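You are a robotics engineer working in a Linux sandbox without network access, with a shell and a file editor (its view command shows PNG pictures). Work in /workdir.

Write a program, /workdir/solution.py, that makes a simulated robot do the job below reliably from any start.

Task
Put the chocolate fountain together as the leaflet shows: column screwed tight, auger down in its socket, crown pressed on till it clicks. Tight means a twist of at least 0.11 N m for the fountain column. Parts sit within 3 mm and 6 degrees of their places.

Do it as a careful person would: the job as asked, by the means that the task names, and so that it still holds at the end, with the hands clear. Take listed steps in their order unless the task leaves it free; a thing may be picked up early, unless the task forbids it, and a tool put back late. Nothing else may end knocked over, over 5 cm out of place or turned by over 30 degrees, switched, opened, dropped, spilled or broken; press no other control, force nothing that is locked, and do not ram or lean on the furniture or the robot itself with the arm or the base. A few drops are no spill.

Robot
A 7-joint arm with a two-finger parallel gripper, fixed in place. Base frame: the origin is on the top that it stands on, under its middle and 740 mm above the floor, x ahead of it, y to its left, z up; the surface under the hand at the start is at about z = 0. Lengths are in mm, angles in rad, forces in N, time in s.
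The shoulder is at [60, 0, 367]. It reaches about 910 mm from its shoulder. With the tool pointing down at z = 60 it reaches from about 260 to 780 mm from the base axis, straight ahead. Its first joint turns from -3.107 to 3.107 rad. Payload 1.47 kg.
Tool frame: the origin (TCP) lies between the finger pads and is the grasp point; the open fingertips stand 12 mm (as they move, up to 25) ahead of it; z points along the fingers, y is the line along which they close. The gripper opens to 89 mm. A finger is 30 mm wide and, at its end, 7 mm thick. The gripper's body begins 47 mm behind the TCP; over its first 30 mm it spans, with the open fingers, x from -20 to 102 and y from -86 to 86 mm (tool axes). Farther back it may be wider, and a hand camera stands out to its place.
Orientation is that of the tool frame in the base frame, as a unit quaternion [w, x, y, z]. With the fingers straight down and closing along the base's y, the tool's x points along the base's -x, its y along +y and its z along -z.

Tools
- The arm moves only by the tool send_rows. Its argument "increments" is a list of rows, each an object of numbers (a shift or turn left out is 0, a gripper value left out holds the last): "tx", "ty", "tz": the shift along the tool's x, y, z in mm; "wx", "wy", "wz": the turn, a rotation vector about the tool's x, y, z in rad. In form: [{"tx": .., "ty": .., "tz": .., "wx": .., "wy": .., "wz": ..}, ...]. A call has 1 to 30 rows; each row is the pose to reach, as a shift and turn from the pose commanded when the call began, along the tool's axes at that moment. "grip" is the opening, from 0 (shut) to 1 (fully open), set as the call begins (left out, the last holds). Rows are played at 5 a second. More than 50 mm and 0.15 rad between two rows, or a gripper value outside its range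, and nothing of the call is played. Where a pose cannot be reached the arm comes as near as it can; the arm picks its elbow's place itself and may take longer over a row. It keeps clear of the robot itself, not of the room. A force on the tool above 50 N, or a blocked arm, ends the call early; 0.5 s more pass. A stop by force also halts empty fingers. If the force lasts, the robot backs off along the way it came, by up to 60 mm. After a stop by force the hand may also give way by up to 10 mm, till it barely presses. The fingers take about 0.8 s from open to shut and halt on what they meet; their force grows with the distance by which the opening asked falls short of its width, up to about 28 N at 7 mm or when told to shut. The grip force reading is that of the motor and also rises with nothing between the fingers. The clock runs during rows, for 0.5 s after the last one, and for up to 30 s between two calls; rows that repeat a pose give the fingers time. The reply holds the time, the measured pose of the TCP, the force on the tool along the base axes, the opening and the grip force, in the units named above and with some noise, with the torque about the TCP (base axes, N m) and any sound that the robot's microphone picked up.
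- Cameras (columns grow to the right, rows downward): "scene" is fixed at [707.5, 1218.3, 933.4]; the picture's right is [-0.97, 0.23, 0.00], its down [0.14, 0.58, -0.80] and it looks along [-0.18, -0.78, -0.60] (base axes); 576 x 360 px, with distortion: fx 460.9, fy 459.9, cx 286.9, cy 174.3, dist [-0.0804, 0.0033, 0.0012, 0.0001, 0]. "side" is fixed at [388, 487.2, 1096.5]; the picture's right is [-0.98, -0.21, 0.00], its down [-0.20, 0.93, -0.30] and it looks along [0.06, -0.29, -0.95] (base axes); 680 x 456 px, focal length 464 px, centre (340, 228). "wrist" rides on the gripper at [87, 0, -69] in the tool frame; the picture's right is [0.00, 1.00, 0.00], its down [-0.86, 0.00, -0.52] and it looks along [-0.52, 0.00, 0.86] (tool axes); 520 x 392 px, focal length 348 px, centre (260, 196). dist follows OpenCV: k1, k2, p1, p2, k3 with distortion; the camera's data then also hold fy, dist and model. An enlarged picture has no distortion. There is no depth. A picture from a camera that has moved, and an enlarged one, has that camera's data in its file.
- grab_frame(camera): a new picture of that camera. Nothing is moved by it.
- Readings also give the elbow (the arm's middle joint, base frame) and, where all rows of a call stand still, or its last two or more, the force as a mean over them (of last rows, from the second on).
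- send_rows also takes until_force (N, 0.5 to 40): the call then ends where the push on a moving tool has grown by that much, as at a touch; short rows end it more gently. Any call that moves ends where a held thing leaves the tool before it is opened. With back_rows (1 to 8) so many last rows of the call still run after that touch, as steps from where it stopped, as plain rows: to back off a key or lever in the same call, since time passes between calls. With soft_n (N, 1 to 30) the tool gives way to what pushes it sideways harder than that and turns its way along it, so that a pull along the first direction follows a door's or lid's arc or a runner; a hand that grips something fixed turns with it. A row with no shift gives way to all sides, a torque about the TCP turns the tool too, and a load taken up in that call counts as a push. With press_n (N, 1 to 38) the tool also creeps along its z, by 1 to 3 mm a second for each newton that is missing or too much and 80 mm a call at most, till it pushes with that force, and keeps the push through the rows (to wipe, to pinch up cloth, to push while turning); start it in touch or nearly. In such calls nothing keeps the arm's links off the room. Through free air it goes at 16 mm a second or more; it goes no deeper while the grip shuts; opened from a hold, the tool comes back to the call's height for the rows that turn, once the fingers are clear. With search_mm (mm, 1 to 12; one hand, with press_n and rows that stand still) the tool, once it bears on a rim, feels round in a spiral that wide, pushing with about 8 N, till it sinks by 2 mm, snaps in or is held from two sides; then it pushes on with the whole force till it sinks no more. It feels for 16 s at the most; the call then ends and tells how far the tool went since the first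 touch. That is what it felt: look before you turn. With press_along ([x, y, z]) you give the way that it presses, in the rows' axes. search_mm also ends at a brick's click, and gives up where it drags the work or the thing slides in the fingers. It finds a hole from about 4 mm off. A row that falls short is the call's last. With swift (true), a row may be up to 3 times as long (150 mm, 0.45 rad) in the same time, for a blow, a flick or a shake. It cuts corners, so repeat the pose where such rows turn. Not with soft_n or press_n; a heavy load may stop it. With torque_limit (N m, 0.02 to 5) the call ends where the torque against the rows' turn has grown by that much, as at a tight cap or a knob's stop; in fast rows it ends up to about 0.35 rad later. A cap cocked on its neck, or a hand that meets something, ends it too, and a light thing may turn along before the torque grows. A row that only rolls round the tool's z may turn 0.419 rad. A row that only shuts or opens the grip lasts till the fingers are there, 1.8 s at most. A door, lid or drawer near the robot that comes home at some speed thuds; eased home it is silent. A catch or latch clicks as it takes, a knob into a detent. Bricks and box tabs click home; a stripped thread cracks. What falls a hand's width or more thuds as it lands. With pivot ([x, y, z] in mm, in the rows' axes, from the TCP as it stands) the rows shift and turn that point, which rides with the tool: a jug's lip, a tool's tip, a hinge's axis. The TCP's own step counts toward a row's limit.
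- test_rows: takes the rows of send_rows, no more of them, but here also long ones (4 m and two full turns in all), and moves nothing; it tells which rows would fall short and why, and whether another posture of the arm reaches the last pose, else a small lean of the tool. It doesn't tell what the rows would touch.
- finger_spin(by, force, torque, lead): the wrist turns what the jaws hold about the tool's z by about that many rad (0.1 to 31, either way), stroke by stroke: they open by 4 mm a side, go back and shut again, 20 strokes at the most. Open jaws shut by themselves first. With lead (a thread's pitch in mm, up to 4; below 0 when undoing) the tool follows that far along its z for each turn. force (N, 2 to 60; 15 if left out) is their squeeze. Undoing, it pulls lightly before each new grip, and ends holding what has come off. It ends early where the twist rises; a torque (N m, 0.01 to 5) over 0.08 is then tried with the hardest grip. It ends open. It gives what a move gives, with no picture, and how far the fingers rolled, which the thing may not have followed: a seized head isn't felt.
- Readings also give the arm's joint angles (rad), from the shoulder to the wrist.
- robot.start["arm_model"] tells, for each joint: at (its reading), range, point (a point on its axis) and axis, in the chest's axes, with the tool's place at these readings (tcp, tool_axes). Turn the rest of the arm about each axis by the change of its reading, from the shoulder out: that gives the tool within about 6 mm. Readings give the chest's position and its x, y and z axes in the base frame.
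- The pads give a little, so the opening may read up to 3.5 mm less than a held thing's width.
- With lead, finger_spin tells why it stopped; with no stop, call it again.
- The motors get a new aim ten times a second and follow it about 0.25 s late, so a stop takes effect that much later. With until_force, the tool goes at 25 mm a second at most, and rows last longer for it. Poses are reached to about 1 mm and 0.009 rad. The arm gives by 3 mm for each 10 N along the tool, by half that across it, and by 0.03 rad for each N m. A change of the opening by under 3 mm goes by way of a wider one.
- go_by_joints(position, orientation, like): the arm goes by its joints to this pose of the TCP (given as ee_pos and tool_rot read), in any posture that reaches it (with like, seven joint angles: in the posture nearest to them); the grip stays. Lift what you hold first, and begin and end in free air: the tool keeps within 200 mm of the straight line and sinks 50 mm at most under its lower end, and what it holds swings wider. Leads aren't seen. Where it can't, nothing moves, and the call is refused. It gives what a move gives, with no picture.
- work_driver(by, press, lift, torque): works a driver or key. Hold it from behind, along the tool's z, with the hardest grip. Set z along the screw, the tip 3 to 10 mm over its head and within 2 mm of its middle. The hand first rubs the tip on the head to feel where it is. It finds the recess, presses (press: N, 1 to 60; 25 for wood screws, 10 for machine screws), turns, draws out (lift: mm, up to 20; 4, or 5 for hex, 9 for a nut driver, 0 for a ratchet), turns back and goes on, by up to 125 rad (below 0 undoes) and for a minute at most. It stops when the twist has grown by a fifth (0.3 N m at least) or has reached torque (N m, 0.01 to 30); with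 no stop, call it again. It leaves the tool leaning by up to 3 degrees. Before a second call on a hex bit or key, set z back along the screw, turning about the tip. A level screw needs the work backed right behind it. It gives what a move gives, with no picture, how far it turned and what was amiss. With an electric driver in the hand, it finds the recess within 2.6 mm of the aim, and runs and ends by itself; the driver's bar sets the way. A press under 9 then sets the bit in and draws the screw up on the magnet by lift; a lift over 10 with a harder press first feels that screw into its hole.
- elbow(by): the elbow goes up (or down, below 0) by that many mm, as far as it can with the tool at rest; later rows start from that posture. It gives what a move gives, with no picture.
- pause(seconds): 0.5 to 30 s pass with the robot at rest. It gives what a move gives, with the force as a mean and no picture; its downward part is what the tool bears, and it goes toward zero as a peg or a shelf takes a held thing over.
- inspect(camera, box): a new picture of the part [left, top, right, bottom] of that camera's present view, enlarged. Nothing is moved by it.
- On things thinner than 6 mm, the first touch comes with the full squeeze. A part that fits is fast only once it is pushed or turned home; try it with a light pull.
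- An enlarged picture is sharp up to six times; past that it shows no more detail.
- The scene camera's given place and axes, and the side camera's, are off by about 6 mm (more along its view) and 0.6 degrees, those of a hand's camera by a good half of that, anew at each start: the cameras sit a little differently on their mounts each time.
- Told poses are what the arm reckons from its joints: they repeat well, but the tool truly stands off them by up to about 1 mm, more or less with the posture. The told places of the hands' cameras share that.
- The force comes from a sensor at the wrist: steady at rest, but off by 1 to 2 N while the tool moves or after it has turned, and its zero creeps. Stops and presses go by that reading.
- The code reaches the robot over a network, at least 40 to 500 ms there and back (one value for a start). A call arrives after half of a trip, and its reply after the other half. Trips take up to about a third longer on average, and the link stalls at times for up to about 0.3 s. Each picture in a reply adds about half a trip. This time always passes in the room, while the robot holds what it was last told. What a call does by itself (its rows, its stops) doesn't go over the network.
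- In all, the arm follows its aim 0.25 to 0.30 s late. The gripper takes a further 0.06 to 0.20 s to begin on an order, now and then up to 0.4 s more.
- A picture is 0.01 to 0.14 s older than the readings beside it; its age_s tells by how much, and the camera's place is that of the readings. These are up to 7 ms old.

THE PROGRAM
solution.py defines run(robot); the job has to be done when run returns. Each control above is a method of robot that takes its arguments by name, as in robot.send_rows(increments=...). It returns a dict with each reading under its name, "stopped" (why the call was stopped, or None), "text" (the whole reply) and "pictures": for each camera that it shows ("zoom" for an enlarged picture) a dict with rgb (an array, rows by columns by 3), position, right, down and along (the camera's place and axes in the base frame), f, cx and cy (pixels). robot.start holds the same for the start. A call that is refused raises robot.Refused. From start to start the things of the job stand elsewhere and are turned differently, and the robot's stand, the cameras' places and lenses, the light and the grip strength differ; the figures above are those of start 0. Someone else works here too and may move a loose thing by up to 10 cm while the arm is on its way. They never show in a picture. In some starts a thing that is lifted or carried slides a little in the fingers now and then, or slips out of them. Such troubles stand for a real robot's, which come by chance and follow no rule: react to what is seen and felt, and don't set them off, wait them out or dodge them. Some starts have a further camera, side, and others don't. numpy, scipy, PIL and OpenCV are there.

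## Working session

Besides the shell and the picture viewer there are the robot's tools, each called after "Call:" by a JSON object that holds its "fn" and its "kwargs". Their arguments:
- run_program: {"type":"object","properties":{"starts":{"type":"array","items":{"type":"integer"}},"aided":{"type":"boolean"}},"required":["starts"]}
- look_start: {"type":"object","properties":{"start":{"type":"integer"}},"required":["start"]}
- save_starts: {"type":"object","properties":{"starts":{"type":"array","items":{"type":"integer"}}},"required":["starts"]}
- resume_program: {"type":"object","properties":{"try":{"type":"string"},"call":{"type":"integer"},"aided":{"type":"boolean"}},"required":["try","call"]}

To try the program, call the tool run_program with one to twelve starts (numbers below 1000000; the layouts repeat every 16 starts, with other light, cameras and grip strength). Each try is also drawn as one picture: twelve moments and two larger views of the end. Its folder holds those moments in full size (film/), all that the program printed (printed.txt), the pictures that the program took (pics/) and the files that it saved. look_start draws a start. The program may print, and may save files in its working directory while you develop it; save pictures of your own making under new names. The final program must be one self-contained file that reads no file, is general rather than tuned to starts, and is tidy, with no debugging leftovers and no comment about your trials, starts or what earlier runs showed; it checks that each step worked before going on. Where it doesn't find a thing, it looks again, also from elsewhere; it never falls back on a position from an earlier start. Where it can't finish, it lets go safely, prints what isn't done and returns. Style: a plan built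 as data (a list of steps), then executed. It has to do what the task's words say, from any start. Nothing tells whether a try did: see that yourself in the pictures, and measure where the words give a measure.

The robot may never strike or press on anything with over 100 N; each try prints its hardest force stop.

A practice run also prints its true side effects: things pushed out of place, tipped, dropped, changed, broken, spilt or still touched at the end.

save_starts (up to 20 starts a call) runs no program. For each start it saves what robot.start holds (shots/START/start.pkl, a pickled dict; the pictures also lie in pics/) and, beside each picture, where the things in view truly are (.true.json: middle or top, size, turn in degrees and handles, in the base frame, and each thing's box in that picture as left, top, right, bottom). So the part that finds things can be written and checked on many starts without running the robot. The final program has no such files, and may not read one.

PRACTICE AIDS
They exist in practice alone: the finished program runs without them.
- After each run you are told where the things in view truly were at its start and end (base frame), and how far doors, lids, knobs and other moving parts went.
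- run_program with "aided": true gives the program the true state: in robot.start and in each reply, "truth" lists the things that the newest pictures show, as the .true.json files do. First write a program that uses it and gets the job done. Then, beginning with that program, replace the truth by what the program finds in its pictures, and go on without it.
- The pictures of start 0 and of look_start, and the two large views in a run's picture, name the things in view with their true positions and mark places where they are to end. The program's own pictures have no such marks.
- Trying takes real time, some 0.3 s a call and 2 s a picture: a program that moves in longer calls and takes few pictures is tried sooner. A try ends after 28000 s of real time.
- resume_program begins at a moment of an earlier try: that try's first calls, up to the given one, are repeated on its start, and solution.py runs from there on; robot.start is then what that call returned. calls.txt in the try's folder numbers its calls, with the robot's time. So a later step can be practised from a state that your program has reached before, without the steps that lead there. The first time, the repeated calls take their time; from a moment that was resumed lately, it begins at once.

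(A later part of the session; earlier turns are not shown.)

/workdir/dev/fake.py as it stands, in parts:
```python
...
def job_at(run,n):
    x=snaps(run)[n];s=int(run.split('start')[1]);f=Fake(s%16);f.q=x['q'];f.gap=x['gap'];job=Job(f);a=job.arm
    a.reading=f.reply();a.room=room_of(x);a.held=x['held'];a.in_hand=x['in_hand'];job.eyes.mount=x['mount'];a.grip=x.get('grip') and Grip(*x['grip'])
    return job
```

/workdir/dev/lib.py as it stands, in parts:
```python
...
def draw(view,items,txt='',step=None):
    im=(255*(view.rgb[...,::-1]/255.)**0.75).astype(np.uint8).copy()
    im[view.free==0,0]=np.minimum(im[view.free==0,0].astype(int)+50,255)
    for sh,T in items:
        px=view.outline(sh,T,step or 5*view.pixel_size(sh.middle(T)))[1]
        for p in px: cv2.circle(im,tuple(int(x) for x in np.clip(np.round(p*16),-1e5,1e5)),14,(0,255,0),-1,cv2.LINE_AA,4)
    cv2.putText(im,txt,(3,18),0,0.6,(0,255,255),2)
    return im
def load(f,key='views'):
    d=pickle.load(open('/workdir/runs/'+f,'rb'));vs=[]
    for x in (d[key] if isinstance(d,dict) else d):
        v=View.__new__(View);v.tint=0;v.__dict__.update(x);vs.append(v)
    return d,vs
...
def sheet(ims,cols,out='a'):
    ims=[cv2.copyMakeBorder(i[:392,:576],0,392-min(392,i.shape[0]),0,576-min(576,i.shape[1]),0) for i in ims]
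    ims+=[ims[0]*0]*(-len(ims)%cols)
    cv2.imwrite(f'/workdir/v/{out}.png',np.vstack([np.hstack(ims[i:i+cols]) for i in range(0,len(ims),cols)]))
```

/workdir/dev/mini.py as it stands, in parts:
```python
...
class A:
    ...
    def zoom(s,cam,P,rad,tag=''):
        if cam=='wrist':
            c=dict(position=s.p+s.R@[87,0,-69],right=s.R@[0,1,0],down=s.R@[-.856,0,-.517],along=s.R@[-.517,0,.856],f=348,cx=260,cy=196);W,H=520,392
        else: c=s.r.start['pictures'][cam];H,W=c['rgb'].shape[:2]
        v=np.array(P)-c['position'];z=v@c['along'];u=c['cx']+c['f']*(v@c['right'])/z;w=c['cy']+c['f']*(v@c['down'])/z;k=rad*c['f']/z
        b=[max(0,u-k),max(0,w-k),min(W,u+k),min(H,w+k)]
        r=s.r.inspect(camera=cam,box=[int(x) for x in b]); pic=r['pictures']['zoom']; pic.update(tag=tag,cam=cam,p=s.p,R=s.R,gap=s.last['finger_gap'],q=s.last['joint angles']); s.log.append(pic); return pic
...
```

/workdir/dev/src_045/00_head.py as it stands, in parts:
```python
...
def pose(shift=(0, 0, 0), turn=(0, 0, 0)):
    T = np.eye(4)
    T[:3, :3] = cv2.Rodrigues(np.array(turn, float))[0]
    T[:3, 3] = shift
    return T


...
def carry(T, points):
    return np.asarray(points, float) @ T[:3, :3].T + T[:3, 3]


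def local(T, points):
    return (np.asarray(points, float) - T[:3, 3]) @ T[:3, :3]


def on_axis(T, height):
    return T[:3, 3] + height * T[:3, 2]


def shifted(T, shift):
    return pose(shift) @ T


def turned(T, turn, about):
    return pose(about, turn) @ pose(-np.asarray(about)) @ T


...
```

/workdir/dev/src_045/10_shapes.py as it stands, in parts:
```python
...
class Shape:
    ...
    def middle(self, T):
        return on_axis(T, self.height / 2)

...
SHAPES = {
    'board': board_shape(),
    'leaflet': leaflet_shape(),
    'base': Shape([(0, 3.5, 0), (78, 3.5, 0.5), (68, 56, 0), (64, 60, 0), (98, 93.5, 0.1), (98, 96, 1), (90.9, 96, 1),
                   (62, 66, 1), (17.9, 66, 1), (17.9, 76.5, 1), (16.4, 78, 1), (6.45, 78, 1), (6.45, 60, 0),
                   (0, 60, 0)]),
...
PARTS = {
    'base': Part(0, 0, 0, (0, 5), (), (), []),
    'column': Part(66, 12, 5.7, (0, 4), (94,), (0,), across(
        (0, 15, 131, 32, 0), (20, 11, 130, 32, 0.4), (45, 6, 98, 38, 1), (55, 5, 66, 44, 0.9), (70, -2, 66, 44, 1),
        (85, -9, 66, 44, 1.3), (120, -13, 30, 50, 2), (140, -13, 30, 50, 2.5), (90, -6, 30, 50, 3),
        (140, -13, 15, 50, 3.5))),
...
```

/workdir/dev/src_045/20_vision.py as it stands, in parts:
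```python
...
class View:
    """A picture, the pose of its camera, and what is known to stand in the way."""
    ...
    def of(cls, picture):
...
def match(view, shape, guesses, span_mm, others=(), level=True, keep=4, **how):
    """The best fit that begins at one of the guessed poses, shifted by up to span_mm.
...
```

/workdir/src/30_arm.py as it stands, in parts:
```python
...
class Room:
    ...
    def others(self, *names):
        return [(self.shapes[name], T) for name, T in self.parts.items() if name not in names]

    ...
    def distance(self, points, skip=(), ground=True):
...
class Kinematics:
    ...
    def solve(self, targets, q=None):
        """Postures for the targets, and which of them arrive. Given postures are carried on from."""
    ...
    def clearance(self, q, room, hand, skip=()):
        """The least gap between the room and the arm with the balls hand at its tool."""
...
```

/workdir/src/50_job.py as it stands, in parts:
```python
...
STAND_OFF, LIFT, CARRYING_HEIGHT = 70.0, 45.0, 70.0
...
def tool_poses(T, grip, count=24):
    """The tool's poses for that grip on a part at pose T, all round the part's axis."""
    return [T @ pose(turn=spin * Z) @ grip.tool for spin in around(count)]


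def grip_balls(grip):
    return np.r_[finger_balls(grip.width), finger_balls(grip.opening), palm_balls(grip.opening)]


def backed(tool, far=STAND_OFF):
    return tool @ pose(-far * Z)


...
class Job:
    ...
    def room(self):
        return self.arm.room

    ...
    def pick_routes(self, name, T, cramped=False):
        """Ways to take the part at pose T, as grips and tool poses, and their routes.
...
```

Call:
{"fn": "run_program", "kwargs": {"starts": [60012,60013,60014,60015,60016,60017,60018,60019,60020,60021,60022,60023]}}

```text
start 60012: the program ran to its end; ended at 788 s after 508 calls; force stops 0; side effects: none; picture: runs/047_start60012/film.png
truly, at the start (base frame, mm): fountain base middle [361.0, -186.0, 55.0], turned -174.0 degrees; fountain auger middle [565.0, -380.0, 110.0], turned 180.0 degrees; large fountain tier middle [717.0, -287.0, 28.0], turned -159.0 degrees; medium fountain tier middle [75.0, -379.0, 26.0], turned -144.0 degrees; small fountain tier middle [192.0, -240.0, 24.0], turned 167.0 degrees; auger guide middle [174.0, -83.0, 16.0], turned 50.0 degrees; fountain column middle [508.0, -231.0, 93.0], turned -1.0 degrees; fountain crown middle [477.0, -422.0, 25.0], turned 147.0 degrees; red work board middle [400.0, -305.0, 20.0], turned 180.0 degrees
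truly, at the end (base frame, mm): fountain base middle [363.0, -182.0, 55.0], turned -178.0 degrees; fountain auger middle [363.0, -172.0, 166.0], turned -178.0 degrees; large fountain tier middle [363.0, -174.0, 132.0], turned 83.0 degrees; medium fountain tier middle [363.0, -172.0, 166.0], turned -93.0 degrees; small fountain tier middle [362.0, -169.0, 199.0], turned -147.0 degrees; auger guide middle [362.0, -163.0, 263.0], turned 2.0 degrees; fountain column middle [363.0, -173.0, 155.0], turned 26.0 degrees; fountain crown middle [363.0, -166.0, 240.0], turned 104.0 degrees
The fountain is put together.

start 60013: the program ran to its end; ended at 846 s after 486 calls; force stops 0; side effects: none; picture: runs/047_start60013/film.png
truly, at the start (base frame, mm): fountain base middle [444.0, -82.0, 54.0], turned 6.0 degrees; fountain auger middle [652.0, -287.0, 110.0], turned -180.0 degrees; large fountain tier middle [777.0, -79.0, 28.0], turned 117.0 degrees; medium fountain tier middle [223.0, -344.0, 26.0], turned -74.0 degrees; small fountain tier middle [271.0, -143.0, 24.0], turned 80.0 degrees; auger guide middle [272.0, 30.0, 16.0], turned 137.0 degrees; fountain column middle [337.0, -255.0, 93.0], turned 82.0 degrees; fountain crown middle [431.0, -322.0, 25.0], turned 4.0 degrees; chocolate cookie middle [400.0, -757.0, 419.0], turned 180.0 degrees
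truly, at the end (base frame, mm): fountain base middle [444.0, -81.0, 54.0], turned 6.0 degrees; fountain auger middle [443.0, -68.0, 165.0], turned -113.0 degrees; large fountain tier middle [443.0, -73.0, 131.0], turned 3.0 degrees; medium fountain tier middle [444.0, -69.0, 165.0], turned -98.0 degrees; small fountain tier middle [443.0, -66.0, 199.0], turned 86.0 degrees; auger guide middle [443.0, -58.0, 263.0], turned 66.0 degrees; fountain column middle [443.0, -70.0, 154.0], turned 98.0 degrees; fountain crown middle [443.0, -61.0, 239.0], turned 36.0 degrees
Trying to set the crown on the column: the crown is no longer where it was seen.
The fountain is put together.

start 60014: the program ran to its end; ended at 852 s after 537 calls; force stops 0; side effects: none; picture: runs/047_start60014/film.png
truly, at the start (base frame, mm): fountain base middle [500.0, -230.0, 58.0], turned 180.0 degrees; fountain auger middle [665.0, -330.0, 110.0], turned 180.0 degrees; large fountain tier middle [801.0, -233.0, 28.0], turned 79.0 degrees; medium fountain tier middle [194.0, -310.0, 26.0], turned 166.0 degrees; small fountain tier middle [330.0, -185.0, 24.0], turned 180.0 degrees; auger guide middle [215.0, -180.0, 26.0], turned 180.0 degrees; fountain column middle [342.0, -274.0, 93.0], turned 123.0 degrees; fountain crown middle [649.0, -98.0, 20.0], turned 173.0 degrees
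truly, at the end (base frame, mm): fountain base middle [500.0, -230.0, 58.0], turned 180.0 degrees; fountain auger middle [500.0, -230.0, 170.0], turned 179.0 degrees; large fountain tier middle [500.0, -230.0, 136.0], turned -14.0 degrees; medium fountain tier middle [500.0, -230.0, 170.0], turned -165.0 degrees; small fountain tier middle [500.0, -231.0, 203.0], turned -131.0 degrees; auger guide middle [501.0, -230.0, 268.0], turned 119.0 degrees; fountain column middle [500.0, -230.0, 159.0], turned 150.0 degrees; fountain crown middle [500.0, -230.0, 244.0], turned 165.0 degrees
Trying to put on the large tier: the large tier slipped out of the fingers.
Trying to put on the auger guide: the guide slipped out of the fingers.
The fountain is put together.

start 60015: the program ran to its end; ended at 945 s after 471 calls; force stops 0; side effects: none; picture: runs/047_start60015/film.png
truly, at the start (base frame, mm): fountain base middle [500.0, -280.0, 58.0], turned 180.0 degrees; fountain auger middle [665.0, -380.0, 110.0], turned 180.0 degrees; large fountain tier middle [788.0, -361.0, 28.0], turned -101.0 degrees; medium fountain tier middle [197.0, -436.0, 26.0], turned 51.0 degrees; small fountain tier middle [307.0, -243.0, 24.0], turned -7.0 degrees; auger guide middle [441.0, -493.0, 16.0], turned 110.0 degrees; fountain column middle [330.0, -340.0, 93.0], turned -13.0 degrees; fountain crown middle [508.0, -131.0, 15.0], turned 45.0 degrees; red work board middle [500.0, -305.0, 20.0], turned 180.0 degrees
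truly, at the end (base frame, mm): fountain base middle [500.0, -280.0, 58.0], turned 180.0 degrees; fountain auger middle [500.0, -280.0, 170.0], turned 120.0 degrees; large fountain tier middle [499.0, -280.0, 136.0], turned 168.0 degrees; medium fountain tier middle [500.0, -281.0, 170.0], turned -175.0 degrees; small fountain tier middle [499.0, -280.0, 203.0], turned 37.0 degrees; auger guide middle [500.0, -281.0, 268.0], turned 119.0 degrees; fountain column middle [500.0, -280.0, 159.0], turned -13.0 degrees; fountain crown middle [500.0, -280.0, 244.0], turned -1.0 degrees
The fountain is put together.

start 60016: the program ran to its end; ended at 906 s after 466 calls; force stops 0; side effects: none; picture: runs/047_start60016/film.png
truly, at the start (base frame, mm): fountain base middle [445.0, 120.0, 58.0], turned -135.0 degrees; fountain auger middle [633.0, 166.0, 110.0], turned -135.0 degrees; large fountain tier middle [653.0, 402.0, 28.0], turned -40.0 degrees; medium fountain tier middle [542.0, -22.0, 25.0], turned 135.0 degrees; small fountain tier middle [219.0, 75.0, 22.0], turned 138.0 degrees; auger guide middle [244.0, -108.0, 26.0], turned -91.0 degrees; fountain column middle [332.0, -136.0, 93.0], turned 27.0 degrees; fountain crown middle [458.0, 320.0, 20.0], turned -69.0 degrees; red work board middle [463.0, 103.0, 20.0], turned -135.0 degrees
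truly, at the end (base frame, mm): fountain base middle [446.0, 120.0, 58.0], turned -135.0 degrees; fountain auger middle [445.0, 120.0, 170.0], turned -133.0 degrees; large fountain tier middle [446.0, 120.0, 136.0], turned 51.0 degrees; medium fountain tier middle [446.0, 120.0, 170.0], turned -69.0 degrees; small fountain tier middle [445.0, 121.0, 203.0], turned 108.0 degrees; auger guide middle [445.0, 120.0, 268.0], turned -14.0 degrees; fountain column middle [446.0, 120.0, 159.0], turned 57.0 degrees; fountain crown middle [446.0, 120.0, 244.0], turned -82.0 degrees
The fountain is put together.

start 60017: the program ran to its end; ended at 850 s after 497 calls; force stops 0; side effects: none; picture: runs/047_start60017/film.png
truly, at the start (base frame, mm): fountain base middle [415.0, -191.0, 58.0], turned -88.0 degrees; fountain auger middle [590.0, -324.0, 110.0], turned -179.0 degrees; large fountain tier middle [677.0, -219.0, 28.0], turned 92.0 degrees; medium fountain tier middle [129.0, -280.0, 26.0], turned 167.0 degrees; small fountain tier middle [239.0, -126.0, 24.0], turned 79.0 degrees; auger guide middle [262.0, -313.0, 26.0], turned -145.0 degrees; fountain column middle [412.0, -376.0, 93.0], turned 32.0 degrees; fountain crown middle [703.0, -340.0, 25.0], turned 89.0 degrees; red work board middle [423.0, -253.0, 20.0], turned -179.0 degrees
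truly, at the end (base frame, mm): fountain base middle [415.0, -191.0, 58.0], turned -88.0 degrees; fountain auger middle [415.0, -191.0, 170.0], turned 152.0 degrees; large fountain tier middle [415.0, -191.0, 136.0], turned -13.0 degrees; medium fountain tier middle [415.0, -192.0, 170.0], turned -144.0 degrees; small fountain tier middle [415.0, -192.0, 203.0], turned 137.0 degrees; auger guide middle [415.0, -193.0, 268.0], turned -87.0 degrees; fountain column middle [415.0, -191.0, 159.0], turned 81.0 degrees; fountain crown middle [415.0, -191.0, 244.0], turned 115.0 degrees
Trying to set the crown on the column: the crown slipped out of the fingers.
The fountain is put together.

start 60018: the program ran to its end; ended at 3293 s after 1201 calls; force stops 0; side effects: none; picture: runs/047_start60018/film.png
truly, at the start (base frame, mm): fountain base middle [516.0, -120.0, 58.0], turned -45.0 degrees; fountain auger middle [470.0, 67.0, 110.0], turned -45.0 degrees; large fountain tier middle [317.0, 136.0, 28.0], turned -148.0 degrees; medium fountain tier middle [842.0, -269.0, 25.0], turned 139.0 degrees; small fountain tier middle [670.0, -225.0, 24.0], turned 15.0 degrees; auger guide middle [834.0, -122.0, 16.0], turned 85.0 degrees; fountain column middle [468.0, -443.0, 23.0], turned -46.0 degrees; fountain crown middle [226.0, -3.0, 23.0], turned 110.0 degrees; chocolate fountain leaflet middle [509.0, 297.0, 133.0], turned -45.0 degrees; red work board middle [534.0, -102.0, 20.0], turned -45.0 degrees
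truly, at the end (base frame, mm): fountain base middle [516.0, -120.0, 58.0], turned -45.0 degrees; fountain auger middle [30.0, -164.0, 11.0], turned 1.0 degrees; large fountain tier middle [317.0, 136.0, 28.0], turned -148.0 degrees; medium fountain tier middle [842.0, -269.0, 25.0], turned 139.0 degrees; small fountain tier middle [670.0, -225.0, 24.0], turned 15.0 degrees; auger guide middle [834.0, -122.0, 16.0], turned 85.0 degrees; fountain column middle [516.0, -120.0, 159.0], turned -12.0 degrees; fountain crown middle [226.0, -4.0, 23.0], turned 110.0 degrees
Trying to set the column on the base: the column is no longer where it was seen.
Trying to lower the auger into its socket: the auger slipped out of the fingers.
Trying to lower the auger into its socket: the auger slipped out of the fingers.
Trying to lower the auger into its socket: the auger is nowhere to be seen.
Trying to lower the auger into its socket: the auger is nowhere to be seen.
Trying to lower the auger into its socket: the auger is nowhere to be seen.
Trying to lower the auger into its socket: the auger is nowhere to be seen.
Trying to lower the auger into its socket: the auger is nowhere to be seen.
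Trying to lower the auger into its socket: the auger is nowhere to be seen.
Trying to lower the auger into its socket: the auger is nowhere to be seen.
Trying to lower the auger into its socket: the auger is nowhere to be seen.
Trying to lower the auger into its socket: the auger is nowhere to be seen.
Trying to lower the auger into its socket: the auger is nowhere to be seen.
Trying to lower the auger into its socket: the auger is nowhere to be seen.
Trying to lower the auger into its socket: the auger is nowhere to be seen.
Not done: lower the auger into its socket; put on the large tier; put on the medium tier; put on the small tier; set the crown on the column; press the crown till it clicks; put on the auger guide

start 60019: the program ran to its end; ended at 952 s after 474 calls; force stops 0; side effects: none; picture: runs/047_start60019/film.png
truly, at the start (base frame, mm): fountain base middle [450.0, -230.0, 58.0], turned 180.0 degrees; fountain auger middle [615.0, -330.0, 110.0], turned 180.0 degrees; large fountain tier middle [765.0, -296.0, 28.0], turned 43.0 degrees; medium fountain tier middle [67.0, -314.0, 22.0], turned -54.0 degrees; small fountain tier middle [244.0, -338.0, 24.0], turned 126.0 degrees; auger guide middle [367.0, -51.0, 16.0], turned -150.0 degrees; fountain column middle [379.0, -538.0, 22.0], turned 174.0 degrees; fountain crown middle [624.0, -137.0, 25.0], turned -160.0 degrees; red work board middle [450.0, -255.0, 20.0], turned 180.0 degrees
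truly, at the end (base frame, mm): fountain base middle [450.0, -230.0, 58.0], turned 180.0 degrees; fountain auger middle [450.0, -230.0, 170.0], turned 180.0 degrees; large fountain tier middle [449.0, -230.0, 136.0], turned -62.0 degrees; medium fountain tier middle [450.0, -230.0, 170.0], turned -11.0 degrees; small fountain tier middle [449.0, -230.0, 203.0], turned 125.0 degrees; auger guide middle [449.0, -230.0, 268.0], turned 179.0 degrees; fountain column middle [450.0, -230.0, 159.0], turned 180.0 degrees; fountain crown middle [450.0, -230.0, 244.0], turned 154.0 degrees
The fountain is put together.

start 60020: the program ran to its end; ended at 927 s after 533 calls; force stops 0; side effects: none; picture: runs/047_start60020/film.png
truly, at the start (base frame, mm): fountain base middle [400.0, -230.0, 58.0], turned 180.0 degrees; fountain auger middle [565.0, -330.0, 110.0], turned 180.0 degrees; large fountain tier middle [704.0, -184.0, 28.0], turned -146.0 degrees; medium fountain tier middle [202.0, -339.0, 26.0], turned 95.0 degrees; small fountain tier middle [59.0, -349.0, 24.0], turned 112.0 degrees; auger guide middle [169.0, -239.0, 26.0], turned -96.0 degrees; fountain column middle [454.0, -374.0, 93.0], turned 159.0 degrees; fountain crown middle [239.0, -145.0, 25.0], turned -118.0 degrees
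truly, at the end (base frame, mm): fountain base middle [400.0, -230.0, 58.0], turned 180.0 degrees; fountain auger middle [400.0, -230.0, 170.0], turned 179.0 degrees; large fountain tier middle [400.0, -230.0, 136.0], turned 95.0 degrees; medium fountain tier middle [400.0, -230.0, 170.0], turned 106.0 degrees; small fountain tier middle [400.0, -230.0, 203.0], turned 127.0 degrees; auger guide middle [400.0, -230.0, 268.0], turned -59.0 degrees; fountain column middle [400.0, -230.0, 159.0], turned 144.0 degrees; fountain crown middle [400.0, -230.0, 244.0], turned -73.0 degrees
Trying to put on the small tier: the fountain is no longer where it was seen.
The fountain is put together.

start 60021: the program ran to its end; ended at 783 s after 481 calls; force stops 0; side effects: none; picture: runs/047_start60021/film.png
truly, at the start (base frame, mm): fountain base middle [350.0, 280.0, 58.0], turned 0.0 degrees; fountain auger middle [185.0, 380.0, 110.0], turned 0.0 degrees; large fountain tier middle [78.0, 378.0, 28.0], turned 157.0 degrees; medium fountain tier middle [641.0, 471.0, 22.0], turned -71.0 degrees; small fountain tier middle [672.0, 297.0, 24.0], turned -98.0 degrees; auger guide middle [394.0, 494.0, 16.0], turned -136.0 degrees; fountain column middle [529.0, 438.0, 93.0], turned 105.0 degrees; fountain crown middle [314.0, 128.0, 15.0], turned 2.0 degrees; chocolate fountain leaflet middle [30.0, 578.0, 133.0], turned -1.0 degrees; cherry cookie middle [271.0, 844.0, 419.0], turned -13.0 degrees; sweet bun middle [291.0, 857.0, 286.0]; chocolate cookie middle [271.0, 844.0, 119.0], turned -6.0 degrees; red work board middle [350.0, 305.0, 20.0], turned 0.0 degrees; chip cookie middle [360.0, 850.0, 419.0], turned 6.0 degrees
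truly, at the end (base frame, mm): fountain base middle [350.0, 280.0, 58.0], turned 0.0 degrees; fountain auger middle [350.0, 280.0, 170.0], turned -2.0 degrees; large fountain tier middle [350.0, 279.0, 136.0], turned 172.0 degrees; medium fountain tier middle [350.0, 280.0, 170.0], turned 79.0 degrees; small fountain tier middle [350.0, 280.0, 203.0], turned -145.0 degrees; auger guide middle [350.0, 281.0, 268.0], turned -121.0 degrees; fountain column middle [350.0, 280.0, 159.0], turned -180.0 degrees; fountain crown middle [350.0, 280.0, 244.0], turned 61.0 degrees
The fountain is put together.

start 60022: the program ran to its end; ended at 908 s after 574 calls; force stops 0; side effects: none; picture: runs/047_start60022/film.png
truly, at the start (base frame, mm): fountain base middle [456.0, 163.0, 58.0], turned 135.0 degrees; fountain auger middle [692.0, 236.0, 110.0], turned -133.0 degrees; large fountain tier middle [666.0, 477.0, 26.0], turned -93.0 degrees; medium fountain tier middle [532.0, -86.0, 21.0], turned -82.0 degrees; small fountain tier middle [617.0, 50.0, 23.0], turned -20.0 degrees; auger guide middle [341.0, 28.0, 26.0], turned 150.0 degrees; fountain column middle [181.0, 207.0, 22.0], turned -132.0 degrees; fountain crown middle [511.0, 405.0, 15.0], turned 100.0 degrees
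truly, at the end (base frame, mm): fountain base middle [456.0, 163.0, 58.0], turned 135.0 degrees; fountain auger middle [455.0, 163.0, 170.0], turned -166.0 degrees; large fountain tier middle [455.0, 162.0, 136.0], turned -91.0 degrees; medium fountain tier middle [455.0, 163.0, 170.0], turned -130.0 degrees; small fountain tier middle [455.0, 163.0, 203.0], turned 103.0 degrees; auger guide middle [455.0, 164.0, 268.0], turned -165.0 degrees; fountain column middle [456.0, 163.0, 159.0], turned 1.0 degrees; fountain crown middle [456.0, 163.0, 244.0], turned 88.0 degrees
Trying to set the column on the base: the column has to be put down and gripped anew.
Trying to put on the large tier: the large tier slipped out of the fingers.
Trying to put on the small tier: the small tier slipped out of the fingers.
Trying to set the crown on the column: the crown slipped out of the fingers.
The fountain is put together.

start 60023: the program ran to its end; ended at 199 s after 105 calls; force stops 0; side effects: none; picture: runs/047_start60023/film.png
truly, at the start (base frame, mm): fountain base middle [395.0, -284.0, 58.0], turned -180.0 degrees; fountain auger middle [560.0, -383.0, 110.0], turned -180.0 degrees; large fountain tier middle [726.0, -330.0, 28.0], turned -147.0 degrees; medium fountain tier middle [105.0, -458.0, 24.0], turned 19.0 degrees; small fountain tier middle [306.0, -59.0, 14.0], turned 66.0 degrees; auger guide middle [57.0, -298.0, 26.0], turned 14.0 degrees; fountain column middle [458.0, -597.0, 23.0], turned 175.0 degrees; fountain crown middle [484.0, -142.0, 15.0], turned 14.0 degrees; chocolate cookie middle [300.0, -857.0, 419.0], turned 180.0 degrees; sweet bun middle [333.0, -872.0, 284.0]; chip cookie middle [300.0, -857.0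, 119.0], turned -173.0 degrees; red work board middle [395.0, -309.0, 20.0], turned -180.0 degrees; chip cookie middle [390.0, -850.0, 419.0], turned -174.0 degrees; cherry cookie middle [390.0, -850.0, 119.0], turned -168.0 degrees
truly, at the end (base frame, mm): fountain base middle [395.0, -284.0, 58.0], turned -180.0 degrees; fountain auger middle [560.0, -383.0, 110.0], turned -180.0 degrees; large fountain tier middle [726.0, -330.0, 28.0], turned -147.0 degrees; medium fountain tier middle [105.0, -458.0, 24.0], turned 19.0 degrees; small fountain tier middle [306.0, -59.0, 14.0], turned 66.0 degrees; auger guide middle [57.0, -298.0, 26.0], turned 14.0 degrees; fountain column middle [472.0, -602.0, 23.0], turned 178.0 degrees; fountain crown middle [484.0, -142.0, 15.0], turned 14.0 degrees
Trying to set the column on the base: the column slipped out of the fingers.
Trying to set the column on the base: there is no free way for the arm.
Trying to set the column on the base: there is no free way for the arm.
Trying to set the column on the base: there is no free way for the arm.
Trying to set the column on the base: there is no free way for the arm.
Trying to set the column on the base: there is no free way for the arm.
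Trying to set the column on the base: there is no free way for the arm.
Trying to set the column on the base: there is no free way for the arm.
Trying to set the column on the base: there is no free way for the arm.
Trying to set the column on the base: there is no free way for the arm.
Trying to set the column on the base: there is no free way for the arm.
Trying to set the column on the base: there is no free way for the arm.
Trying to set the column on the base: there is no free way for the arm.
Trying to set the column on the base: there is no free way for the arm.
Not done: set the column on the base; screw the column tight; lower the auger into its socket; put on the large tier; put on the medium tier; put on the small tier; set the crown on the column; press the crown till it clicks; put on the auger guide
```

View /workdir/runs/047_start60023/film.png

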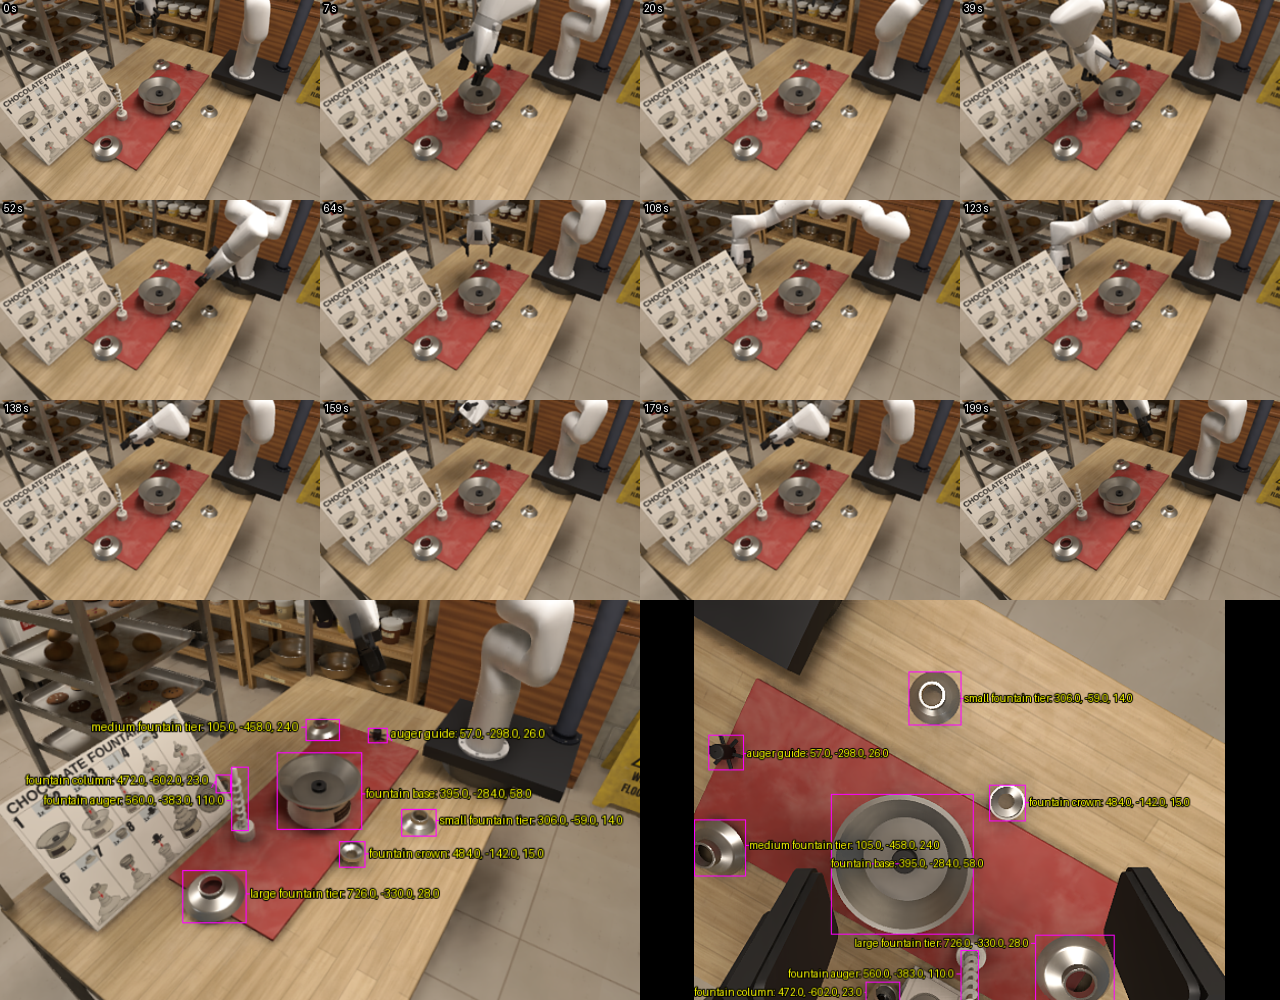

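View /workdir/runs/047_start60018/film.png

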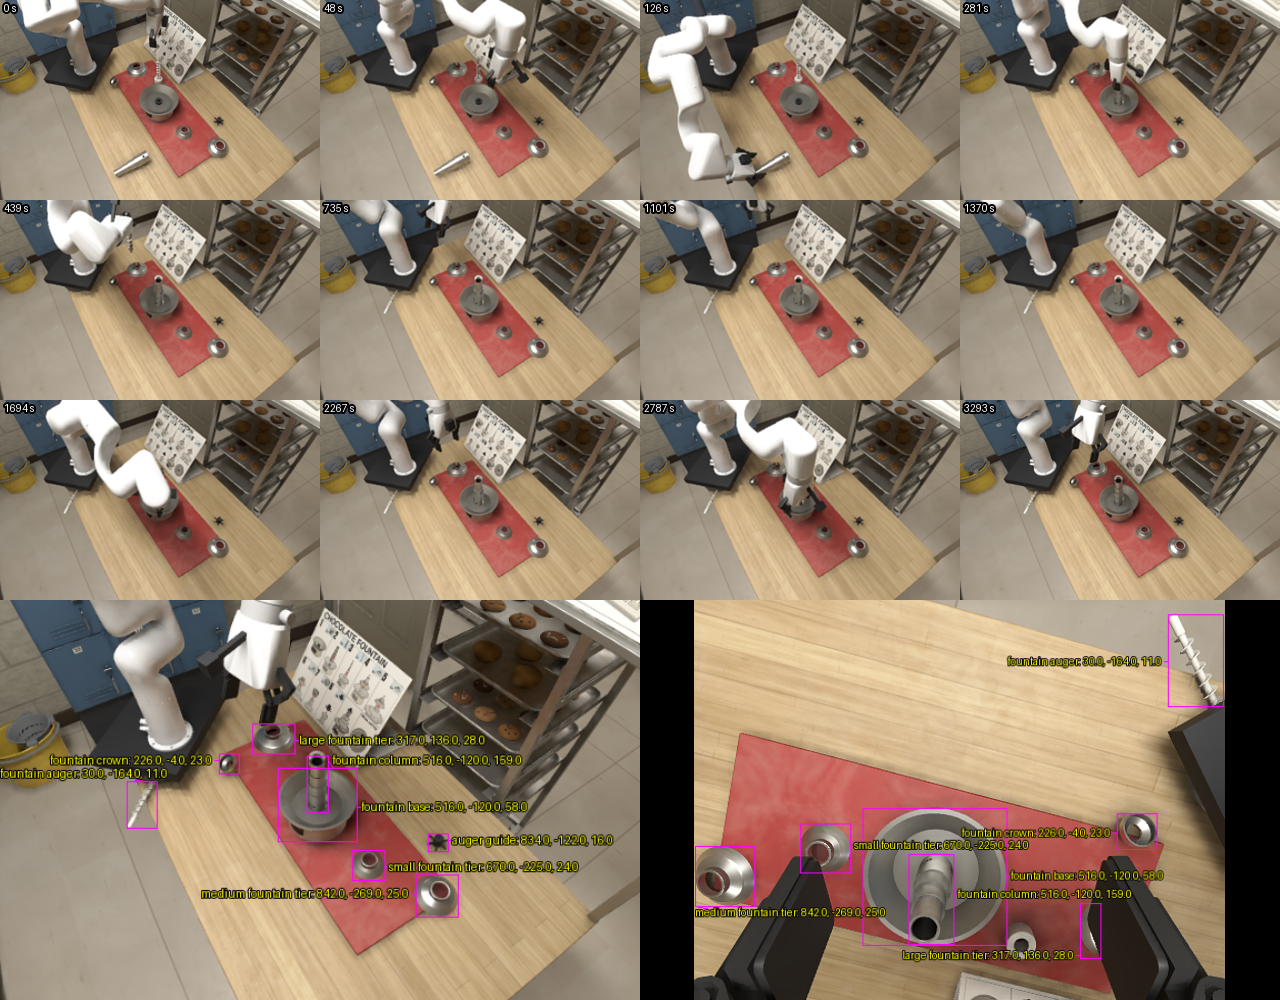

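```bash
cd /workdir; sed -n '44,$p' runs/047_start60023/calls.txt | awk '{printf "%s:%s:%s ", $1,$2,$4} END {print ""}'; cat dev/mkres.py; sed -n 14,30p runs/046_start60007/log.txt | cut -c1-200; ls shots
```

```text
44:100.7:go_by_joints 45:101.8:pause 46:101.8:inspect 47:105.8:go_by_joints 48:107.5:go_by_joints 49:108.6:pause 50:108.7:inspect 51:110.4:send_rows 52:111.2:send_rows 53:114.8:send_rows 54:115.9:pause 55:115.9:inspect 56:117.0:send_rows 57:117.8:send_rows 58:118.7:send_rows 59:120.5:send_rows 60:123.3:send_rows 61:125.4:send_rows 62:127.1:send_rows 63:129.9:go_by_joints 64:131.7:go_by_joints 65:133.5:send_rows 66:134.6:pause 67:134.7:inspect 68:138.3:go_by_joints 69:139.4:pause 70:139.4:inspect 71:142.9:go_by_joints 72:143.9:pause 73:144.0:inspect 74:146.8:go_by_joints 75:147.9:pause 76:147.9:inspect 77:151.5:go_by_joints 78:152.5:pause 79:152.6:inspect 80:158.8:go_by_joints 81:159.8:pause 82:159.9:inspect 83:165.5:go_by_joints 84:166.6:pause 85:166.6:inspect 86:169.5:go_by_joints 87:170.6:pause 88:170.6:inspect 89:174.1:go_by_joints 90:175.2:pause 91:175.3:inspect 92:178.0:go_by_joints 93:179.0:pause 94:179.1:inspect 95:182.5:go_by_joints 96:183.6:pause 97:183.6:inspect 98:187.0:go_by_joints 99:188.1:pause 100:188.2:inspect 101:191.6:go_by_joints 102:192.7:pause 103:192.8:inspect 104:196.9:go_by_joints 105:199.2:go_by_joints 
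import sys
from lib import *
run,n,first=sys.argv[1],int(sys.argv[2]),int(sys.argv[3])
x=snaps(run)[n];s=int(run.split('start')[1])
st=pickle.load(open(f'/workdir/shots/{s}/start.pkl','rb'))
L=lambda T:'np.array(%r)'%(T.tolist(),)
open('/workdir/dev/x_res.py','w').write(f'''

def run(robot):
    robot.start['arm_model']={st['arm_model']!r}
    robot.start['pictures']=robot.grab_frame(camera='wrist')['pictures']
    job=Job(robot);r=job.arm.room=Room({L(x['board'])});r.leaflet={L(x['leaflet'])}
    r.parts={{{', '.join(f'{k!r}:{L(v)}' for k,v in x['parts'].items())}}}
    r.built={x['built']!r};r.shapes['base']=assembled(r.built);r.unknown_below=0;job.eyes.mount={L(x['mount'])}
    held={x['held']!r}
    if held: r.parts[held]=r.seat(held)
    for step in PLAN[{first}:]:
        if not carried_out(job,step):
            print('FAILED',step.words);carried_out(job,PLAN[-1]);return
    print('done')
''')
  99.7  spot#14 column 0.54 [ 456.9 -596.8   22.7] ax[ -0.8 -57.1] t95.1 yaw-1 d [-1.5  1.3  0.1]
  99.7   confirmed column
 106.3  spot#15 column 0.58 [ 457.4 -596.9   23.1] ax[ -0.8 -57. ] t95.3 yaw-1 d [ 0.5 -0.   0.4]
 115.6  spot#16 column 0.62 [ 457.9 -596.6   23. ] ax[ -0.9 -57.1] t95.2 yaw-1 d [ 0.4  0.3 -0.1]
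 123.0  picked column None lean -85 gap 43.2
 124.0  hand#17 True 0.6 d [-0.1 -0.3  1.7] [-0.   1.1 -0.3] y0.3 gap 43.2
 141.2  fount#18 True 0.26 d [-0.5  0.1  0. ]
 142.4  hand#19 True 0.55 d [0.2 0.1 2.7] [0.  1.2 0. ] y0.4 gap 42.8
 150.0  fount#20 True 0.59 d [ 0.4  0.2 -0. ]
 151.3  hand#21 True 0.56 d [ 0.   0.1 -0. ] [-0.  0. -0.] y0.5 gap 42.8
 158.8   call 91 send_rows stopped in row 7: TOUCH None [] [406.4, -275.7, 165.5] F [1.2, -3.4, -3.8] M [0.09, -0.02, 0.03] gap 42.8 
 158.8  lower ('column', 0) True 6.1
 179.3  measure#25 column True [0.66, 0.72, 0.51, 0.63] 0.56 [-0.1 -0.1  6. ] ax[0.1 0. ] t0.1 yaw-0 base [ 395.4 -283.3   10. ] ax[-0.  -0.1] t0.1 yaw-179
 179.3 == screw the column tight call 104
 182.3  spot#26 column 0.67 [ 394.9 -283.4  164.4] ax[-0.1 -0.2] t0.2 yaw-179 d [-0.4  0.1 -0.1]
 258.8   call 114 finger_spin the twist at the wrist rose to the torque asked for None [] [394.9, -283.4, 230.9] F [0.0, -0.1, 0.0] M [-0.01, -0.02, 0.0] gap 48.4 12.723
 277.7  measure#30 column True [0.68, 0.7, 0.5, 0.62] 0.54 [-0.1 -0.1  0. ] ax[ 0. -0.] t0.0 yaw0 base [ 395.3 -282.7   10. ] ax[-0.  -0.1] t0.1 yaw-179
0
1
10
11
12
13
14
15
2
24
3
4
40
5
50008
6
7
8
9
```

```bash
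cd /workdir/dev; ls ../runs/047_start60023/pics | grep -E "zoom.png" | tr '\n' ' '; cat ../runs/047_start60023/pics/067_zoom.json; cat > t7.py <<'E'
from fake import *
job=job_at('046_start60007',15);arm=job.arm;room=job.room
def pic(run,f):
    d=json.load(open(f'/workdir/runs/{run}/pics/{f}.json'));d['rgb']=cv2.imread(f'/workdir/runs/{run}/pics/{f}.png')[...,::-1].copy();return View.of(d)
sh=SHAPES['column'];T0=room.parts['column'];print('leaflet',room.leaflet[:3,3],room.leaflet[:3,0],'col',sh.middle(T0),T0[:3,2])
fs=sorted(glob.glob('/workdir/runs/047_start60023/pics/*zoom.png'))
ims=[];Ts=[]
for f in fs[-14:-10]:
    v=pic('047_start60023',os.path.basename(f)[:-4]);G=shifted(T0,np.array([472,-602,23])-sh.middle(T0))
    s=match(v,sh,[turned(G,a*Z,sh.middle(G)) for a in np.radians(np.arange(-40,41,4))],25,room.others('column'),slack=(30,30,1,.5,.5,.5))
    print(f[-12:],round(s.score,2),sh.middle(s.pose),s.pose[:3,2]);Ts.append(s.pose)
    ims.append(draw(v,[(sh,s.pose)],f[-12:]))
sheet(ims,2);pickle.dump(Ts,open('/tmp/col.pkl','wb'))
E
python t7.py
```

```text
029_zoom.png 033_zoom.png 036_zoom.png 040_zoom.png 045_zoom.png 049_zoom.png 052_zoom.png 056_zoom.png 061_zoom.png 067_zoom.png 081_zoom.png 085_zoom.png 088_zoom.png 092_zoom.png 095_zoom.png 099_zoom.png 102_zoom.png 106_zoom.png 109_zoom.png 113_zoom.png 116_zoom.png 119_zoom.png 123_zoom.png {"position": [430.5, -695.1, 85.7], "right": [-0.946, 0.047, -0.3208], "down": [-0.1736, 0.7619, 0.6239], "along": [0.2737, 0.6459, -0.7126], "f": 347.9, "cx": 260.0, "cy": 196.0, "age_s": 0.041}leaflet [ 706.42 -471.68    0.22] [-1.    0.02  0.  ] col [ 456.88 -596.83   22.71] [-0.01 -1.   -0.09]
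067_zoom.png 0.63 [ 453.11 -596.81   21.9 ] [-0.01 -1.   -0.08]
081_zoom.png 0.6 [ 466.31 -604.57   23.68] [-0.05 -1.   -0.08]
085_zoom.png 0.55 [ 465.15 -602.19   21.36] [-0.04 -1.   -0.09]
088_zoom.png 0.59 [ 466.64 -604.53   23.54] [-0.05 -1.   -0.08]
```

View /workdir/v/a.png

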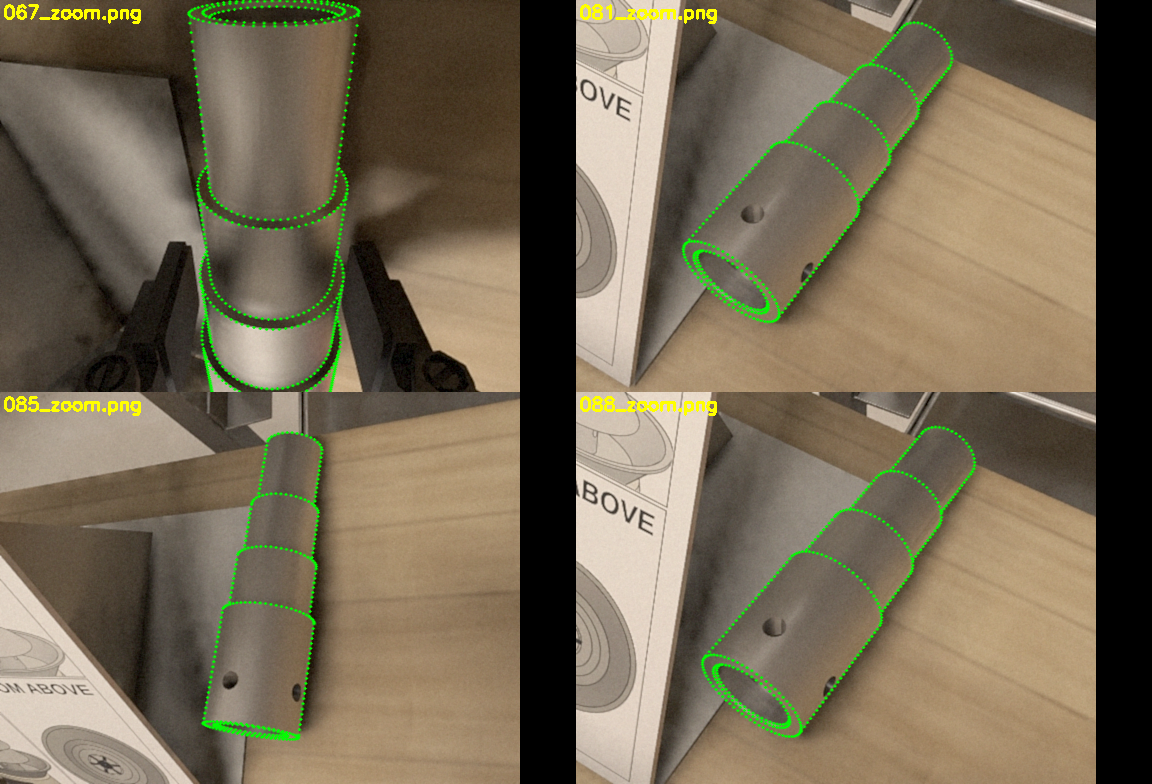

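```bash
cd /workdir/dev; cat > t8.py <<'E'
from fake import *
job=job_at('046_start60007',14);arm=job.arm;room=job.room;name='column';sh=SHAPES[name]
T=pickle.load(open('/tmp/col.pkl','rb'))[1];T=shifted(T,np.array([472,-602,22.7])-sh.middle(T));room.parts[name]=T
print('in leaflet frame',local(room.leaflet,[T[:3,3],on_axis(T,165)]))
for cr in (False,True): print(cr,len(job.pick_routes(name,T,cr)[1]))
for gi,grip in enumerate(PARTS[name].grips):
    grip=grip._replace(opening=grip.width+8);B=grip_balls(grip);best=[]
    for k,G in enumerate(tool_poses(T,grip,96)):
        path=[backed(G,s*STAND_OFF) for s in (1,.5,.2,0)]+[shifted(G,s*LIFT*Z) for s in (.5,1)]
        g=[(room.distance(carry(P,B[:,:3]),(name,))-B[:,3]) for P in path]
        best.append((min(x.min() for x in g[:4]),k,[round(x.min()) for x in g],B[np.min(g,0).argmin()].round(),G,path))
    best.sort(key=lambda b:-b[0])
    for m,k,gs,b,G,path in best[:2]:
        if m<-3: continue
        q=None;oks=[];cl=[]
        for P in path:
            q,ok=arm.model.solve(P[None],q);oks.append(int(ok[0]));cl.append(round(arm.model.clearance(q,room,B,(name,))[0]))
        print(gi,grip.width,'z',G[:3,2],gs,b,oks,cl)
E
python t8.py
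```

```text
in leaflet frame [[229.44  53.9   28.8 ]
 [232.85 218.32  15.37]]
False 0
True 0
7 44 z [ 0.14  0.41 -0.9 ] [18, 14, 11, 7, 9, 9] [-12.  25.  20.   3.] [0, 0, 0, 0, 0, 0] [12, 10, 20, 14, 15, 1]
7 44 z [ 0.2   0.41 -0.89] [21, 24, 18, 6, 17, 17] [-12. -25.  20.   3.] [0, 0, 0, 0, 0, 0] [15, 15, 22, 11, 19, 4]
9 44 z [ 0.2   0.16 -0.97] [10, 8, 12, 6, 6, 1] [   0.   10. -125.   35.] [0, 0, 0, 0, 0, 0] [12, 11, 14, 8, 9, 2]
9 44 z [ 0.26  0.15 -0.95] [14, 19, 14, 5, 10, 10] [-12. -25.  20.   3.] [0, 0, 0, 0, 0, 0] [16, 19, 18, 6, 13, 9]
10 44 z [ 0.2   0.16 -0.97] [10, 8, 12, 6, 6, 1] [   0.  -10. -125.   35.] [0, 0, 0, 0, 0, 0] [12, 11, 13, 8, 9, 2]
10 44 z [ 0.26  0.15 -0.95] [14, 19, 14, 5, 10, 10] [12. 25. 20.  3.] [0, 0, 0, 0, 0, 0] [16, 19, 18, 6, 13, 9]
15 50 z [ 0.5   0.05 -0.86] [21, 7, 8, 5, 2, -9] [  0.  63. -60.  12.] [1, 1, 1, 1, 1, 1] [21, 7, 8, 5, 2, -9]
15 50 z [ 0.56  0.04 -0.83] [26, 13, 7, 3, 1, -4] [  0.  63. -60.  12.] [1, 1, 1, 1, 1, 1] [26, 13, 7, 3, 1, -4]
16 50 z [ 0.5   0.05 -0.86] [21, 7, 8, 5, 2, -9] [  0. -63. -60.  12.] [1, 1, 1, 1, 1, 1] [21, 7, 8, 5, 2, -9]
16 50 z [ 0.56  0.04 -0.83] [26, 13, 7, 3, 1, -4] [  0. -63. -60.  12.] [1, 1, 1, 1, 1, 1] [26, 13, 7, 3, 1, -4]
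```

```bash
cd /workdir/runs/047_start60018; python - <<'E'
import json,glob,os
calls=[l.split() for l in open('calls.txt') if l[0].isdigit()]
pc=[c for c in calls if c[3] in('inspect','grab_frame')]
fs=sorted([f for f in glob.glob('pics/*.json') if not os.path.basename(f).startswith('000')],key=lambda f:int(os.path.basename(f).split('_')[0]))
print(len(pc),len(fs))
for c,f in zip(pc,fs):
    if 300<float(c[1])<520:
        d=json.load(open(f));print(c[0],c[1],f[5:-5],d['position'],[round(a,2) for a in d['along']])
print(' '.join(f'{c[0]}:{c[1]}:{c[3][:4]}' for c in calls if 415<float(c[1])<470))
E
```

```text
368 368
131 300.6 157_zoom [410.5, 59.5, 354.3] [0.45, -0.77, -0.46]
135 307.6 161_zoom [397.5, -324.6, 203.3] [0.44, 0.77, -0.46]
138 311.2 164_zoom [606.3, -169.4, 368.5] [-0.39, 0.67, -0.63]
141 315.8 168_zoom [411.4, -41.3, 371.6] [0.29, 0.52, -0.8]
144 323.3 171_zoom [329.8, 145.8, 336.6] [0.67, -0.39, -0.63]
147 330.9 174_zoom [411.0, -40.8, 371.7] [0.3, 0.52, -0.8]
150 335.4 178_zoom [429.6, -13.9, 348.9] [0.25, 0.46, -0.85]
156 344.1 184_zoom [426.1, -10.2, 278.3] [0.26, 0.45, -0.85]
163 353.5 192_zoom [426.9, -9.1, 322.4] [0.26, 0.45, -0.85]
173 370.4 202_zoom [312.1, -239.1, 203.2] [0.77, 0.45, -0.46]
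176 374.5 206_zoom [259.6, -227.9, 370.1] [0.43, 0.61, -0.66]
179 379.1 209_wrist [511.5, -60.9, 414.0] [-0.34, 0.19, -0.92]
182 384.8 212_zoom [447.5, -46.8, 368.9] [-0.39, 0.67, -0.63]
185 396.9 216_zoom [326.4, 113.7, 337.6] [0.51, -0.3, -0.8]
188 401.5 219_zoom [514.5, 133.2, 205.5] [0.3, -0.51, -0.8]
192 408.0 223_zoom [696.7, 80.5, 159.7] [-0.6, -0.26, -0.76]
199 418.3 231_zoom [685.4, 69.5, 91.8] [-0.61, -0.26, -0.74]
206 427.3 238_zoom [687.1, 69.6, 138.0] [-0.61, -0.26, -0.74]
217 449.8 250_zoom [378.6, 114.8, 422.7] [0.45, -0.77, -0.46]
219 451.3 252_zoom [378.6, 114.7, 422.7] [0.45, -0.77, -0.46]
222 455.7 255_zoom [632.4, -320.4, 476.5] [-0.43, 0.61, -0.67]
224 457.2 257_zoom [632.4, -320.4, 476.5] [-0.43, 0.61, -0.67]
227 461.9 260_zoom [365.3, -385.0, 249.2] [0.37, 0.79, -0.5]
230 468.2 264_zoom [208.5, -296.3, 508.4] [0.68, 0.32, -0.66]
233 475.3 267_wrist [646.7, -119.5, 473.5] [-0.35, -0.07, -0.94]
237 488.6 271_zoom [197.0, 186.0, 435.6] [0.52, -0.29, -0.8]
240 492.8 275_wrist [213.3, 18.6, 473.9] [0.13, -0.07, -0.99]
243 496.6 278_wrist [384.0, 156.7, 473.7] [0.07, -0.05, -1.0]
246 502.3 281_wrist [549.6, -36.1, 452.5] [0.2, 0.19, -0.96]
249 508.2 284_wrist [692.2, -194.2, 452.2] [0.27, -0.07, -0.96]
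252 514.5 287_wrist [612.3, -412.3, 474.3] [0.05, 0.12, -0.99]
197:416.9:send 198:418.1:paus 199:418.3:insp 200:419.8:send 201:420.7:send 202:421.6:send 203:423.5:send 204:426.0:send 205:427.2:paus 206:427.3:insp 207:430.9:go_b 208:433.6:go_b 209:436.1:go_b 210:439.0:send 211:441.2:go_b 212:442.7:send 213:445.0:go_b 214:446.8:go_b 215:448.5:send 216:449.6:paus 217:449.8:insp 218:451.2:paus 219:451.3:insp 220:454.4:go_b 221:455.6:paus 222:455.7:insp 223:457.0:paus 224:457.2:insp 225:460.6:go_b 226:461.8:paus 227:461.9:insp 228:466.8:go_b 229:468.0:paus 230:468.2:insp
```

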